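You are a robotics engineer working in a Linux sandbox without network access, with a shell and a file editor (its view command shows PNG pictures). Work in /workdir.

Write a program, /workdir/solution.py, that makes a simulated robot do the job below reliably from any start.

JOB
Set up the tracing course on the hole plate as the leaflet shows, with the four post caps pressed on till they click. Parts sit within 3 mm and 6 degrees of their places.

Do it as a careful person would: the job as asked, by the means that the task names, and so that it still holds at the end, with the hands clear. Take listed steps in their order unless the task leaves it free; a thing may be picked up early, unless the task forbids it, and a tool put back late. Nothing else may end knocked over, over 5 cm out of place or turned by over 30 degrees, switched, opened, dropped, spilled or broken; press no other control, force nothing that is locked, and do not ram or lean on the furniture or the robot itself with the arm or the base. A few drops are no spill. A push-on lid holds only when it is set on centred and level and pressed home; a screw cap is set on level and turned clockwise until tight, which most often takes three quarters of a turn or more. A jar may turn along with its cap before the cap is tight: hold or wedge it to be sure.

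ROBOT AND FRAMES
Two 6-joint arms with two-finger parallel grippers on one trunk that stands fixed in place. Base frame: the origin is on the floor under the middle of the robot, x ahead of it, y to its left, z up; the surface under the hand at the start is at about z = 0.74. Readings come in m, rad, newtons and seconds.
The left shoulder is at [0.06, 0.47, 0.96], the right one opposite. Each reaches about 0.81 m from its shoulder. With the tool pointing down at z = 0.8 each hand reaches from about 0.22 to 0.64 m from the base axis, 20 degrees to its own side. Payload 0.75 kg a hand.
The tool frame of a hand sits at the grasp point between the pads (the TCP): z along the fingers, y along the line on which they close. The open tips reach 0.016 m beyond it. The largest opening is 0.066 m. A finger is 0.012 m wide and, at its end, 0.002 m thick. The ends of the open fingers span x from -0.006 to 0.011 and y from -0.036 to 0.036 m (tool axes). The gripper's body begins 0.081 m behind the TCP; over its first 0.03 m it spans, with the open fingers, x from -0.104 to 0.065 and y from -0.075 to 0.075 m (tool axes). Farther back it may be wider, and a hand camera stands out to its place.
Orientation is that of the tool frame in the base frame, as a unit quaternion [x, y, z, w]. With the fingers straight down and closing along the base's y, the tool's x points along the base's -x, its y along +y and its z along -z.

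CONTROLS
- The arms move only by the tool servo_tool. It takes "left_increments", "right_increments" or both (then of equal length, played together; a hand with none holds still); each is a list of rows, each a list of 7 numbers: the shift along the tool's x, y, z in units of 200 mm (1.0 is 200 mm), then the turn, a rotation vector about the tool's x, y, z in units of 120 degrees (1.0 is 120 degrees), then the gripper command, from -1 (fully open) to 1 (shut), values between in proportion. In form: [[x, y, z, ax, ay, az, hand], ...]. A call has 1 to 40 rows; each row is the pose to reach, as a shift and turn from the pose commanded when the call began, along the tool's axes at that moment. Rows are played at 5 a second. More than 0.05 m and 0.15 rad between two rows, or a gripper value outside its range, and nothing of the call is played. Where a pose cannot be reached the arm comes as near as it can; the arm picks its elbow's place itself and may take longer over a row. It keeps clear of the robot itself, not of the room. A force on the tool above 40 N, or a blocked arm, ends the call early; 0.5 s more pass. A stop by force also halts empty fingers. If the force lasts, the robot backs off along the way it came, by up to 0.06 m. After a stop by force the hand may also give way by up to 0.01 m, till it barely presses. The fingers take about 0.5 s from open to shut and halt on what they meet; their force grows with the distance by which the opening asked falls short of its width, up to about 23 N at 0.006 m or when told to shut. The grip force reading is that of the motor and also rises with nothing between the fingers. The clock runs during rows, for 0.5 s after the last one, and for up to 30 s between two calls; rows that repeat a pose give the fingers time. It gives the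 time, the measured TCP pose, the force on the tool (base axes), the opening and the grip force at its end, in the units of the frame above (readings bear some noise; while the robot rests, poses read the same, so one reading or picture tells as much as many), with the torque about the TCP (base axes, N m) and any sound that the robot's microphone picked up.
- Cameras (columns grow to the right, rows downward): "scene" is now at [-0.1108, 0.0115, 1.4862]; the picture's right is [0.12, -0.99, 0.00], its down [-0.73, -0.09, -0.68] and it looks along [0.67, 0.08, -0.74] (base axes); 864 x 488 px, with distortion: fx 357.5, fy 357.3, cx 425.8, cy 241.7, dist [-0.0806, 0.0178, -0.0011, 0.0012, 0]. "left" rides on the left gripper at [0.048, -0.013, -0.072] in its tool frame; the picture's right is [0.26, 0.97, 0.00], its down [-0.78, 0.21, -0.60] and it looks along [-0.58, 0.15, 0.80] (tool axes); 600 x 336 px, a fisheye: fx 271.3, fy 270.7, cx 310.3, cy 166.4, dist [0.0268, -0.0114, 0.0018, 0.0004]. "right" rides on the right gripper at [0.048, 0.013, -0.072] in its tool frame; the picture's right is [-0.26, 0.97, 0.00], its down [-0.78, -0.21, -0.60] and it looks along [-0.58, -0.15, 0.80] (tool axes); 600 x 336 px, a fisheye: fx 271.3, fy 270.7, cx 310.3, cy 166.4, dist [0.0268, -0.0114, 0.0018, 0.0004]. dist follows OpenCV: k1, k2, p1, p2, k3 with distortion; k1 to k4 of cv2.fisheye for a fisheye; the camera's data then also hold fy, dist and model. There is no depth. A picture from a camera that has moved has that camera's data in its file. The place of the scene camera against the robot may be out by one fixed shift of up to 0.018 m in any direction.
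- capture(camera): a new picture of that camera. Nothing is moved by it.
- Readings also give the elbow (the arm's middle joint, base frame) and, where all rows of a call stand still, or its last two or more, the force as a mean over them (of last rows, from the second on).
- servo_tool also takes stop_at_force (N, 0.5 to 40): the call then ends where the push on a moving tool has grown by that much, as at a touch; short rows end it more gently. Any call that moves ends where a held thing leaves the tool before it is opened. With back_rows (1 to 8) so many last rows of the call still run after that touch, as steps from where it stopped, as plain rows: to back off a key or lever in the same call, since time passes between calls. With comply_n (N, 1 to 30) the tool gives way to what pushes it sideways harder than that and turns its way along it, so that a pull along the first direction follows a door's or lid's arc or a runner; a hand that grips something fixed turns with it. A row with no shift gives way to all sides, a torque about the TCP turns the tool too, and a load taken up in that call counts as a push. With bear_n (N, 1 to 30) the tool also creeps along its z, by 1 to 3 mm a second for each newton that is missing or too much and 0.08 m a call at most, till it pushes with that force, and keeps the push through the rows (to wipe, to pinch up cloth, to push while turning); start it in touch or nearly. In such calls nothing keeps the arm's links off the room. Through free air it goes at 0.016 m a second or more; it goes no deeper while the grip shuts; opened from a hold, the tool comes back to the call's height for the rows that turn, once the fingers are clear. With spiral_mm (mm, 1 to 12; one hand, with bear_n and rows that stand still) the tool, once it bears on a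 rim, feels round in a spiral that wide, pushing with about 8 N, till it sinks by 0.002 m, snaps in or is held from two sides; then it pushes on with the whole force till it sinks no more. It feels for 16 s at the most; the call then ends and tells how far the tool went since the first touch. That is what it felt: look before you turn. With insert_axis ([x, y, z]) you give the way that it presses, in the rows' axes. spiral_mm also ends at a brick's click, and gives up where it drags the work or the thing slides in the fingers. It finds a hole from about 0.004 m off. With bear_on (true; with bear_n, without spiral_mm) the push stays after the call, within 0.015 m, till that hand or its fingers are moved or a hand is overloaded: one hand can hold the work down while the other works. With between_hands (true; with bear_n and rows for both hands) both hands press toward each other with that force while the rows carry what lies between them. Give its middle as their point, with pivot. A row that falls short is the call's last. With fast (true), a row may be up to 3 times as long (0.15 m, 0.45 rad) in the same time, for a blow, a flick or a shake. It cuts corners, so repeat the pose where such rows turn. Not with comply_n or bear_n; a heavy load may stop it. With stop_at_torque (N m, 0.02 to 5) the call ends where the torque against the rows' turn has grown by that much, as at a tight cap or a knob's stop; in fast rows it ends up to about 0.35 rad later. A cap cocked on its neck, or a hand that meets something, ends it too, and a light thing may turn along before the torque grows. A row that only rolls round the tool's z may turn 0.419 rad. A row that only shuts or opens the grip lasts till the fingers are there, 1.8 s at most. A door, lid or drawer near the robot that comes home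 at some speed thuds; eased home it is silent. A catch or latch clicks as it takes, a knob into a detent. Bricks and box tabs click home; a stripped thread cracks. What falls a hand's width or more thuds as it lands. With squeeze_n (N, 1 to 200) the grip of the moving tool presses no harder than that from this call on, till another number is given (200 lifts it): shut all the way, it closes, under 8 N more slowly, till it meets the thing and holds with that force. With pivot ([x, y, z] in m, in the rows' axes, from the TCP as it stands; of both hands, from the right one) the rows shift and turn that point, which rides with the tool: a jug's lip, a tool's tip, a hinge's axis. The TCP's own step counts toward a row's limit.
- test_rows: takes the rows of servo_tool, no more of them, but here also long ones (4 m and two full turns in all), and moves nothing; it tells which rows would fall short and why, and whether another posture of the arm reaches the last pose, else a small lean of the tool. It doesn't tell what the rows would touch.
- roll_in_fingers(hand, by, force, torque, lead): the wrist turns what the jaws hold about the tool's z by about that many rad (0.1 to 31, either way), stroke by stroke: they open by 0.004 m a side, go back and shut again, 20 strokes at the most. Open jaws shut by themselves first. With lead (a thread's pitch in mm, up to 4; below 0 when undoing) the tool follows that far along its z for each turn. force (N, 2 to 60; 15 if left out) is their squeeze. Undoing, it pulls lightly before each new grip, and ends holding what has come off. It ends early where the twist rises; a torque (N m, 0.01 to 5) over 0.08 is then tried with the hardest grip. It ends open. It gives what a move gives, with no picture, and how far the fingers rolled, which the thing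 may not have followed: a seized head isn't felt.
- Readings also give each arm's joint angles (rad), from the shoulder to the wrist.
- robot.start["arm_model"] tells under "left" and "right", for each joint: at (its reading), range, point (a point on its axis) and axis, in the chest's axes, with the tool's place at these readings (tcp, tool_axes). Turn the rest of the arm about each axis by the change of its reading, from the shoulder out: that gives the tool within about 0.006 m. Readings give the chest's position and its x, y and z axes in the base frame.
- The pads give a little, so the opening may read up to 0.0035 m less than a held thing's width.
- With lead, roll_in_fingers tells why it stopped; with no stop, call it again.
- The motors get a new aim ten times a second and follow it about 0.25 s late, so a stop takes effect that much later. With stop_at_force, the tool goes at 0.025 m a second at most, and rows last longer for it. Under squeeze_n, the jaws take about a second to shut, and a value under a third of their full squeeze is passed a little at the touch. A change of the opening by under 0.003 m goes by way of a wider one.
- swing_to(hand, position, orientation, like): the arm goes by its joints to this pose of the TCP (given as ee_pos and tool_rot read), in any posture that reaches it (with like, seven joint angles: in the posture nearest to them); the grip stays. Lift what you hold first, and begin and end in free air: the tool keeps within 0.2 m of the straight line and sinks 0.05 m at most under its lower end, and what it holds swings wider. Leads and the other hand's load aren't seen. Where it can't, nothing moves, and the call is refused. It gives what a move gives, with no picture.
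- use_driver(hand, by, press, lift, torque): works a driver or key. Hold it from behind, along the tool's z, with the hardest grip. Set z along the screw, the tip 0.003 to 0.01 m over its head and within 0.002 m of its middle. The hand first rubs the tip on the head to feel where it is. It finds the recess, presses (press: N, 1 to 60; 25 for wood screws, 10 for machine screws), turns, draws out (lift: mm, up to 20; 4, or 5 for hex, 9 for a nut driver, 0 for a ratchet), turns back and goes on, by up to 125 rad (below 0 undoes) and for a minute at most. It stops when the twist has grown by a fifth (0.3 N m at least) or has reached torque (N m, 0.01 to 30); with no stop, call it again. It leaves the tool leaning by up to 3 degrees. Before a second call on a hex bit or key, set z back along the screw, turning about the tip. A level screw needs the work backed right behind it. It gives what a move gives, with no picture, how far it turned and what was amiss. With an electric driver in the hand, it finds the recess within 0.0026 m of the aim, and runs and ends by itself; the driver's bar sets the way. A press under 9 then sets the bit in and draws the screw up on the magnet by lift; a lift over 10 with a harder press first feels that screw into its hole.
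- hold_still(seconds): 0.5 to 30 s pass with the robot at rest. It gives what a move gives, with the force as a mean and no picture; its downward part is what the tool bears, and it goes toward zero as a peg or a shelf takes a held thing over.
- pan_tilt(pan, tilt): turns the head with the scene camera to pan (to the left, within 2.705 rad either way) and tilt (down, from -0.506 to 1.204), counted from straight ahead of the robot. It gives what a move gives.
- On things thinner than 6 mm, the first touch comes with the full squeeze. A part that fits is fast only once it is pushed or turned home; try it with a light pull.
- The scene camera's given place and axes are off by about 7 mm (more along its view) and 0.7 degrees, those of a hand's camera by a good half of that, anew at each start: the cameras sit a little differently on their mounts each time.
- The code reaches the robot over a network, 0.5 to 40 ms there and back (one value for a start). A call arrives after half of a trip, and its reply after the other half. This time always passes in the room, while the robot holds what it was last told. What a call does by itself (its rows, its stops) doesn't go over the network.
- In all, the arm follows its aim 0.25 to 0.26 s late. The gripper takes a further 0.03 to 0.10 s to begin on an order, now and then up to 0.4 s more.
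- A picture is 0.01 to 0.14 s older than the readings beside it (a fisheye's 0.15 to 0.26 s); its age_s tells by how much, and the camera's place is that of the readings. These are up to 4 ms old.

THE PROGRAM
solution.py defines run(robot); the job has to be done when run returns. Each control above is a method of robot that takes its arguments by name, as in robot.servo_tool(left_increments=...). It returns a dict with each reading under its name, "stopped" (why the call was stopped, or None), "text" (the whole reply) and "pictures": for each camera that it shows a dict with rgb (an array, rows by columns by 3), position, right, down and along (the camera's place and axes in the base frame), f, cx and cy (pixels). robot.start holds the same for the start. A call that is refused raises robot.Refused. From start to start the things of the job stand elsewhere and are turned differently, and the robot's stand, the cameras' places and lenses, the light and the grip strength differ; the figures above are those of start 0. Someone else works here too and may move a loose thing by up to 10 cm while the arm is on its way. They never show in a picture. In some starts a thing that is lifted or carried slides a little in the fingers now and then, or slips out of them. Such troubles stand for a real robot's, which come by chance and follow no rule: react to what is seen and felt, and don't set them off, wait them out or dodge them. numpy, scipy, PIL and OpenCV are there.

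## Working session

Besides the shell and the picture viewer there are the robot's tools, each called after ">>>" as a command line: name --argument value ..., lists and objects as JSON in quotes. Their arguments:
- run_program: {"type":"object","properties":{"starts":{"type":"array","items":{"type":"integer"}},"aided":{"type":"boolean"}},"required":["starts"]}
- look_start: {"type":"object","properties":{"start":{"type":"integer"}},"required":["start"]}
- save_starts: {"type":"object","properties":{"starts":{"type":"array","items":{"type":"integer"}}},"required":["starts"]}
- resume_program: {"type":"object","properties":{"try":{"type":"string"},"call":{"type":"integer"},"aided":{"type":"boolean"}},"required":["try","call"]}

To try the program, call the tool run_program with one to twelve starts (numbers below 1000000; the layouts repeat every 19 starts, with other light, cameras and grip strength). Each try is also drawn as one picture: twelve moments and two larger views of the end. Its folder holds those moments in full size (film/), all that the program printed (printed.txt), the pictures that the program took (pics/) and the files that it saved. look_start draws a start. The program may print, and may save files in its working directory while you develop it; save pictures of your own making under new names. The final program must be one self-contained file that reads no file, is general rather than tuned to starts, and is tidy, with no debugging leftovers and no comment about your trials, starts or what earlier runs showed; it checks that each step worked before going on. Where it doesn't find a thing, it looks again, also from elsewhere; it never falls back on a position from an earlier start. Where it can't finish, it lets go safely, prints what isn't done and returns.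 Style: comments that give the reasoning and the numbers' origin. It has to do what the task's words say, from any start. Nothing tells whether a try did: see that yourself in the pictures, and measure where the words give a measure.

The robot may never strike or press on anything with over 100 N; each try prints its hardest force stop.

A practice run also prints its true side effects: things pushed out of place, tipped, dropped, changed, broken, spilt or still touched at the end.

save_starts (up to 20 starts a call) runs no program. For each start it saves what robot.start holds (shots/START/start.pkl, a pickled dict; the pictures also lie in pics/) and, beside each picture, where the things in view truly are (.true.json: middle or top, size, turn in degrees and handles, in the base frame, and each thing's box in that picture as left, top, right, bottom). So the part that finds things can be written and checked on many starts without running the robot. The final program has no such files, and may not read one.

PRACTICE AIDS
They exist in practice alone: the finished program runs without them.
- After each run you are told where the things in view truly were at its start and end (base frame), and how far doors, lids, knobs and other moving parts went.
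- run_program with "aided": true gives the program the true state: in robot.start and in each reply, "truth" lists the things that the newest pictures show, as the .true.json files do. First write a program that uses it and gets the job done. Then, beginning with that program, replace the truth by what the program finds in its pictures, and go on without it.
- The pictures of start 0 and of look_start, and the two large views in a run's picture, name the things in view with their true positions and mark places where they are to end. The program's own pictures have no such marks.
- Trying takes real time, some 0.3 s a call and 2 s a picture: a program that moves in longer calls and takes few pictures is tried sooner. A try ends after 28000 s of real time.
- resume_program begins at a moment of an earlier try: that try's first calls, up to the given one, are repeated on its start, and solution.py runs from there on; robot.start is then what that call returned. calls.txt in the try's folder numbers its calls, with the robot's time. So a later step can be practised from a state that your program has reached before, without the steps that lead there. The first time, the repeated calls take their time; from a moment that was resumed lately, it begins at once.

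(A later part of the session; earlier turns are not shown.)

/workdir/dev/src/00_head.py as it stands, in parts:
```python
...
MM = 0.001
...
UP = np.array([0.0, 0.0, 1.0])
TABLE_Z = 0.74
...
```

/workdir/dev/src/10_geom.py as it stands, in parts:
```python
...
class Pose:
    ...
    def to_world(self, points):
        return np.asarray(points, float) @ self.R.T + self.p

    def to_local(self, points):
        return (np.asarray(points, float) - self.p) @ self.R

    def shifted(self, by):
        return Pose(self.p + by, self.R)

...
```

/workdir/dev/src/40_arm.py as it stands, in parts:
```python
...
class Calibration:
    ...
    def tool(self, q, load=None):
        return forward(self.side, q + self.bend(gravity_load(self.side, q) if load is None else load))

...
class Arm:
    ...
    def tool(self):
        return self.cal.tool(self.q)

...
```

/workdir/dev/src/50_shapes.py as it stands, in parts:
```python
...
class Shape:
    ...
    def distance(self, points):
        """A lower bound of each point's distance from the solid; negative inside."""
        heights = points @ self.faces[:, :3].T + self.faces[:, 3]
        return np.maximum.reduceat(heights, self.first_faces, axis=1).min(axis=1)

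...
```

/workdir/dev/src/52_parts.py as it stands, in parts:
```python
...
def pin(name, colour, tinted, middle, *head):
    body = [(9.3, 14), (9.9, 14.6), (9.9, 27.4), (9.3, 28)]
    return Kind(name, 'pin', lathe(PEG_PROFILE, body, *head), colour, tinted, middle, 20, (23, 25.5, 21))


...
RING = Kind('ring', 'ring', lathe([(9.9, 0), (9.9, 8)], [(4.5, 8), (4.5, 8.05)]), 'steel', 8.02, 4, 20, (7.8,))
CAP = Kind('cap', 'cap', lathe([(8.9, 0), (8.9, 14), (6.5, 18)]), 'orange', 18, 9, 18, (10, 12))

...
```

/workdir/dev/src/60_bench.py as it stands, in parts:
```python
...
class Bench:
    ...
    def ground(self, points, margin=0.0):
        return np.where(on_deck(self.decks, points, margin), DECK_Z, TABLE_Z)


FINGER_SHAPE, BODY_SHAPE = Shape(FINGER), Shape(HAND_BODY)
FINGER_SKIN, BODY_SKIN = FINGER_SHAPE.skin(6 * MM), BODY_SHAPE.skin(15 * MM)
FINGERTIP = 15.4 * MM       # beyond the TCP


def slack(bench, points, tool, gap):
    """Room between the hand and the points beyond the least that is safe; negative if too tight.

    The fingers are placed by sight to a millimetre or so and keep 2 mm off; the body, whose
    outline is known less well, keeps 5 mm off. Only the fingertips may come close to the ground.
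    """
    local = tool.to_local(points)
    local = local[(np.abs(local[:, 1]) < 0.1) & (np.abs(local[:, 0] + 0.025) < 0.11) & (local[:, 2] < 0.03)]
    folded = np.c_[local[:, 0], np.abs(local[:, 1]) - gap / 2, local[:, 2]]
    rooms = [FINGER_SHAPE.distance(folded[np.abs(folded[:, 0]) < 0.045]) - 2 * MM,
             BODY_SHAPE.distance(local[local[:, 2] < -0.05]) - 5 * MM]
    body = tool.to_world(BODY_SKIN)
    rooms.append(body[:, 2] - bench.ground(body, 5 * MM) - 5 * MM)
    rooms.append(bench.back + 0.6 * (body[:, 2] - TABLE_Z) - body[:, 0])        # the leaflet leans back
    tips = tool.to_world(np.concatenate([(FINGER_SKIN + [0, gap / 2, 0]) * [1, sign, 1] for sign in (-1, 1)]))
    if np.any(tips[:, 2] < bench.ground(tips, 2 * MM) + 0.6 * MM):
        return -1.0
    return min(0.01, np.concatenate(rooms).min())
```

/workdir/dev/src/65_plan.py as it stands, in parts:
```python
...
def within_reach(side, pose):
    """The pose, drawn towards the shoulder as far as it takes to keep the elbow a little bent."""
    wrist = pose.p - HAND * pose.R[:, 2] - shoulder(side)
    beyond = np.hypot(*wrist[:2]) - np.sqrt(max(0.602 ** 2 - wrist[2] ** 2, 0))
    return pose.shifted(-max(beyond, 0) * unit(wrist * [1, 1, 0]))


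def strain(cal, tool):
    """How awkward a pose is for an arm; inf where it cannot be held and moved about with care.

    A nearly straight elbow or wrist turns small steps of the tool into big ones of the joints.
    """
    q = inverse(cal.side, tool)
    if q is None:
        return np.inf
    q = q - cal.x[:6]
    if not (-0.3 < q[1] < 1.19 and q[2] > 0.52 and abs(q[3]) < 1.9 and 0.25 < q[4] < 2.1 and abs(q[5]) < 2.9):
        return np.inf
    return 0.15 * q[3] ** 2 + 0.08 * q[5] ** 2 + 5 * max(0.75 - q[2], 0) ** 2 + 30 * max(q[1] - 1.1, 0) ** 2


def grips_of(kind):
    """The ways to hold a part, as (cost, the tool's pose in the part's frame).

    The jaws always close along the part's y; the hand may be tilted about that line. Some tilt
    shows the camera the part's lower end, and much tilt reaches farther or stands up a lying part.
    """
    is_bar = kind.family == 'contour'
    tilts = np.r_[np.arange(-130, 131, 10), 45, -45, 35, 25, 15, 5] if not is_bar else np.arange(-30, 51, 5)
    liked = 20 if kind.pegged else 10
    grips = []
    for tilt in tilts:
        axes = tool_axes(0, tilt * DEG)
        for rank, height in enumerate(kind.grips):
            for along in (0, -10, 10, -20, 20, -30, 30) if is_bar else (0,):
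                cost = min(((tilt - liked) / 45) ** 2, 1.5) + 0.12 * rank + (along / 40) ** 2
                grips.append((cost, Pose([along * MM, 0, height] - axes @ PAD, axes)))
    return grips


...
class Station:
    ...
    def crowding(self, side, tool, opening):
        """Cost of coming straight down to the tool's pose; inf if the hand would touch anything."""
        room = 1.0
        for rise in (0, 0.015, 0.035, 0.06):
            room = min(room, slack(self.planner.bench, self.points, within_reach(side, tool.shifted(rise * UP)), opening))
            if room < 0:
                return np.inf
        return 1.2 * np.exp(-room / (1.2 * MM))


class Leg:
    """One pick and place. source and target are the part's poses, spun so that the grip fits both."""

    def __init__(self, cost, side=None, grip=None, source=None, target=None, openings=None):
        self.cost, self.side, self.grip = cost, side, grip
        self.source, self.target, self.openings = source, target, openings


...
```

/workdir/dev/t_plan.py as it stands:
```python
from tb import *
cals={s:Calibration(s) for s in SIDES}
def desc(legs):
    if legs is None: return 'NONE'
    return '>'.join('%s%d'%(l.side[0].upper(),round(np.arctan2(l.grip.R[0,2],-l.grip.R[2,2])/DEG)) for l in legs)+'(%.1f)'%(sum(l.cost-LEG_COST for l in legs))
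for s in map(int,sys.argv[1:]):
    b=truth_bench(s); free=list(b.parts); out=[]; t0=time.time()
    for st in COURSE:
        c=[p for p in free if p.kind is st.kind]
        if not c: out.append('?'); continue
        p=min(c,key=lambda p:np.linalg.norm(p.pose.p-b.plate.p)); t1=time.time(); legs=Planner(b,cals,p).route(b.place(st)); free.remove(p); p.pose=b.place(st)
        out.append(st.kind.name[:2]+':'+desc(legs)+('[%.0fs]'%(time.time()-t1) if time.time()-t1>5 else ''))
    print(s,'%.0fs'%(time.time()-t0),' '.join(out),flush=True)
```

```bash
cd /workdir/dev && python3 - <<'E'
p='src/60_bench.py'; s=open(p).read()
a=s.index("def slack(")
s=s[:a]+'''def hand_skin(gap):
    return np.concatenate([BODY_SKIN] + [(FINGER_SKIN + [0, gap / 2, 0]) * [1, sign, 1] for sign in (-1, 1)])


def tightness(bench, points, tool, gap):
    """How near the hand comes to the points or the ground: 0 with room to spare, inf if it may touch.

    The fingers are placed by sight to about a millimetre, and the body's outline is known to
    about 3 mm; the cost is 1 at twice that. Only the fingertips may skim the ground.
    """
    local = tool.to_local(points)
    local = local[(np.abs(local[:, 1]) < 0.1) & (np.abs(local[:, 0] + 0.025) < 0.11) & (local[:, 2] < 0.03)]
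    folded = np.c_[local[:, 0], np.abs(local[:, 1]) - gap / 2, local[:, 2]]
    hand = tool.to_world(hand_skin(gap))
    above = hand[:, 2] - bench.ground(hand, 3 * MM)
    body = hand[:len(BODY_SKIN)]
    finger_room = FINGER_SHAPE.distance(folded[np.abs(folded[:, 0]) < 0.045]).min(initial=1) / MM
    body_room = min(BODY_SHAPE.distance(local[local[:, 2] < -0.05]).min(initial=1), above[:len(body)].min(),
                    np.min(bench.back + 0.6 * (body[:, 2] - TABLE_Z) - body[:, 0])) / (3 * MM)  # the leaflet leans back
    if finger_room < 0.7 or body_room < 0.5 or above.min() < 0.6 * MM:
        return np.inf
    return np.exp(0.9 * (2 - finger_room)) + np.exp(1.2 * (2 - body_room))
'''
s=s.replace("FINGERTIP = 15.4 * MM       # beyond the TCP\n","")
open(p,'w').write(s)
p='src/65_plan.py'; s=open(p).read()
a=s.index("        room = 1.0\n"); b=s.index("class Leg")
s=s[:a]+'''        worst = 0.0
        for rise in (0, 0.015, 0.035, 0.06):
            if worst < np.inf:
                worst = max(worst, tightness(self.planner.bench, self.points, within_reach(side, tool.shifted(rise * UP)), opening))
        return worst


'''+s[b:]
s=s.replace("-0.3 < q[1] < 1.19 and","-0.3 < q[1] < 1.213 and").replace("30 * max(q[1] - 1.1, 0) ** 2","np.exp((q[1] - 1.2) / 0.02)")
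s=s.replace("45, -45, 35, 25, 15, 5]","55, 52.5, 47.5, 45, -45, 35, 25, 15, 5]")
open(p,'w').write(s)
p='src/52_parts.py'; s=open(p).read()
s=s.replace("(23, 25.5, 21))","(23, 25.5, 21, 27.5))").replace("18, (10, 12))","18, (10, 12, 14))")
open(p,'w').write(s)
E
export OMP_NUM_THREADS=1 OPENBLAS_NUM_THREADS=1; (timeout 550 python3 t_plan.py 2 5 7 8 > /tmp/a.txt 2>&1 &  timeout 550 python3 t_plan.py 10 15 16 1 >/tmp/b.txt 2>&1; wait); cat /tmp/a.txt /tmp/b.txt
```

```text
2 20s st:R35(1.9) fi:R20(0.1) ga:R30(0.1) te:R20(0.4) po:R25(0.2) po:R15(0.1) po:R-45(3.3) po:R20(0.0) zi:L40(2.2) wa:L5(0.6) ar:L10(0.3) ri:L15(0.2) ri:L10>R20(0.6) ca:R25(1.7) ca:R10(0.0) ca:R-50(5.8)[6s] ca:R15(0.1)
5 36s st:R48(1.0) fi:R15(0.1) ga:R15(0.1) te:R25(0.3) po:R-45(3.4) po:R20(0.2) po:R20(0.1) po:R20(0.0) zi:L10>R10(0.9) wa:L5(0.4) ar:NONE[20s] ri:L5(0.1) ri:L20(0.6) ca:R10>L15(0.9)[6s] ca:R20(0.1) ca:R20(1.2) ca:R10(0.1)
7 52s ? fi:R60>R48(3.5) ga:R20(0.0) te:R30(0.7) po:R35(0.4) po:R20>L40(0.6) po:R20(0.1) po:R20(0.0) zi:L30(1.6) wa:NONE[29s] ar:L5>R15(1.0)[6s] ri:L45(1.4) ri:L20(0.2) ca:R-30(3.8) ca:R10>L40(0.8) ca:R15(0.2) ca:R20(0.2)
8 16s st:R35(0.5) fi:R35(1.0) ga:R50(1.7) te:R20(0.1) po:R20(0.1) po:R-40(3.0) po:R15(0.1) po:R20(0.0) zi:L10(0.8) wa:L50(2.8) ar:L5>R10(1.0) ri:L25(0.6) ri:L10(0.2) ca:R20(1.7) ca:R10>L25(0.5) ca:R15(0.2) ca:R20(0.3)
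10 16s st:R50(1.6) fi:R15(0.1) ga:R20(0.0) te:R20(0.1) po:R35(0.6) po:R15(0.1) po:R15(0.1) po:R20(0.0) zi:L40(2.2) wa:L5(0.7) ar:L20(0.6) ri:L5(0.2) ri:L20(0.4) ca:R10>L20(0.8)[6s] ca:R15(0.1) ca:R15(0.8) ca:R10(0.1)
15 14s st:R48(1.5) fi:R45(0.9) ga:L35(0.2) te:R20(0.0) po:R15(0.1) po:R15(0.2) po:R20(0.2) po:R40(2.5) zi:L5(0.6) wa:L45(2.4) ar:L10(0.3) ri:L5>R15(0.9) ri:L20(0.4) ca:R10(0.1) ca:R20(0.2) ca:R-20(3.0) ca:R10>L20(0.5)
16 53s st:R35(0.8) fi:R20(0.0) ga:R-90>L48(3.9)[5s] te:R15(0.0) po:R25(0.3) po:R15(0.1) po:R20(0.1) po:R20(0.0) zi:L5>R10(1.3)[9s] wa:L5>R10(1.2)[7s] ar:NONE[21s] ri:L20(0.9) ri:L10>R10(0.4) ca:R-30(2.1) ca:R10(0.0) ca:R20(1.3) ca:R10(0.0)
1 14s st:R15(0.0) fi:R20(0.0) ga:R-110>R48(4.4) te:R15(0.1) po:R15(0.1) po:R20(0.1) po:R20(0.1) po:R20(0.0) zi:L10(0.6) wa:L10>R15(2.2) ar:L10(0.3) ri:R45(2.1) ri:L20(0.6) ca:R10(0.1) ca:R15(0.1) ca:R-10(0.5) ca:R20(0.3)
```

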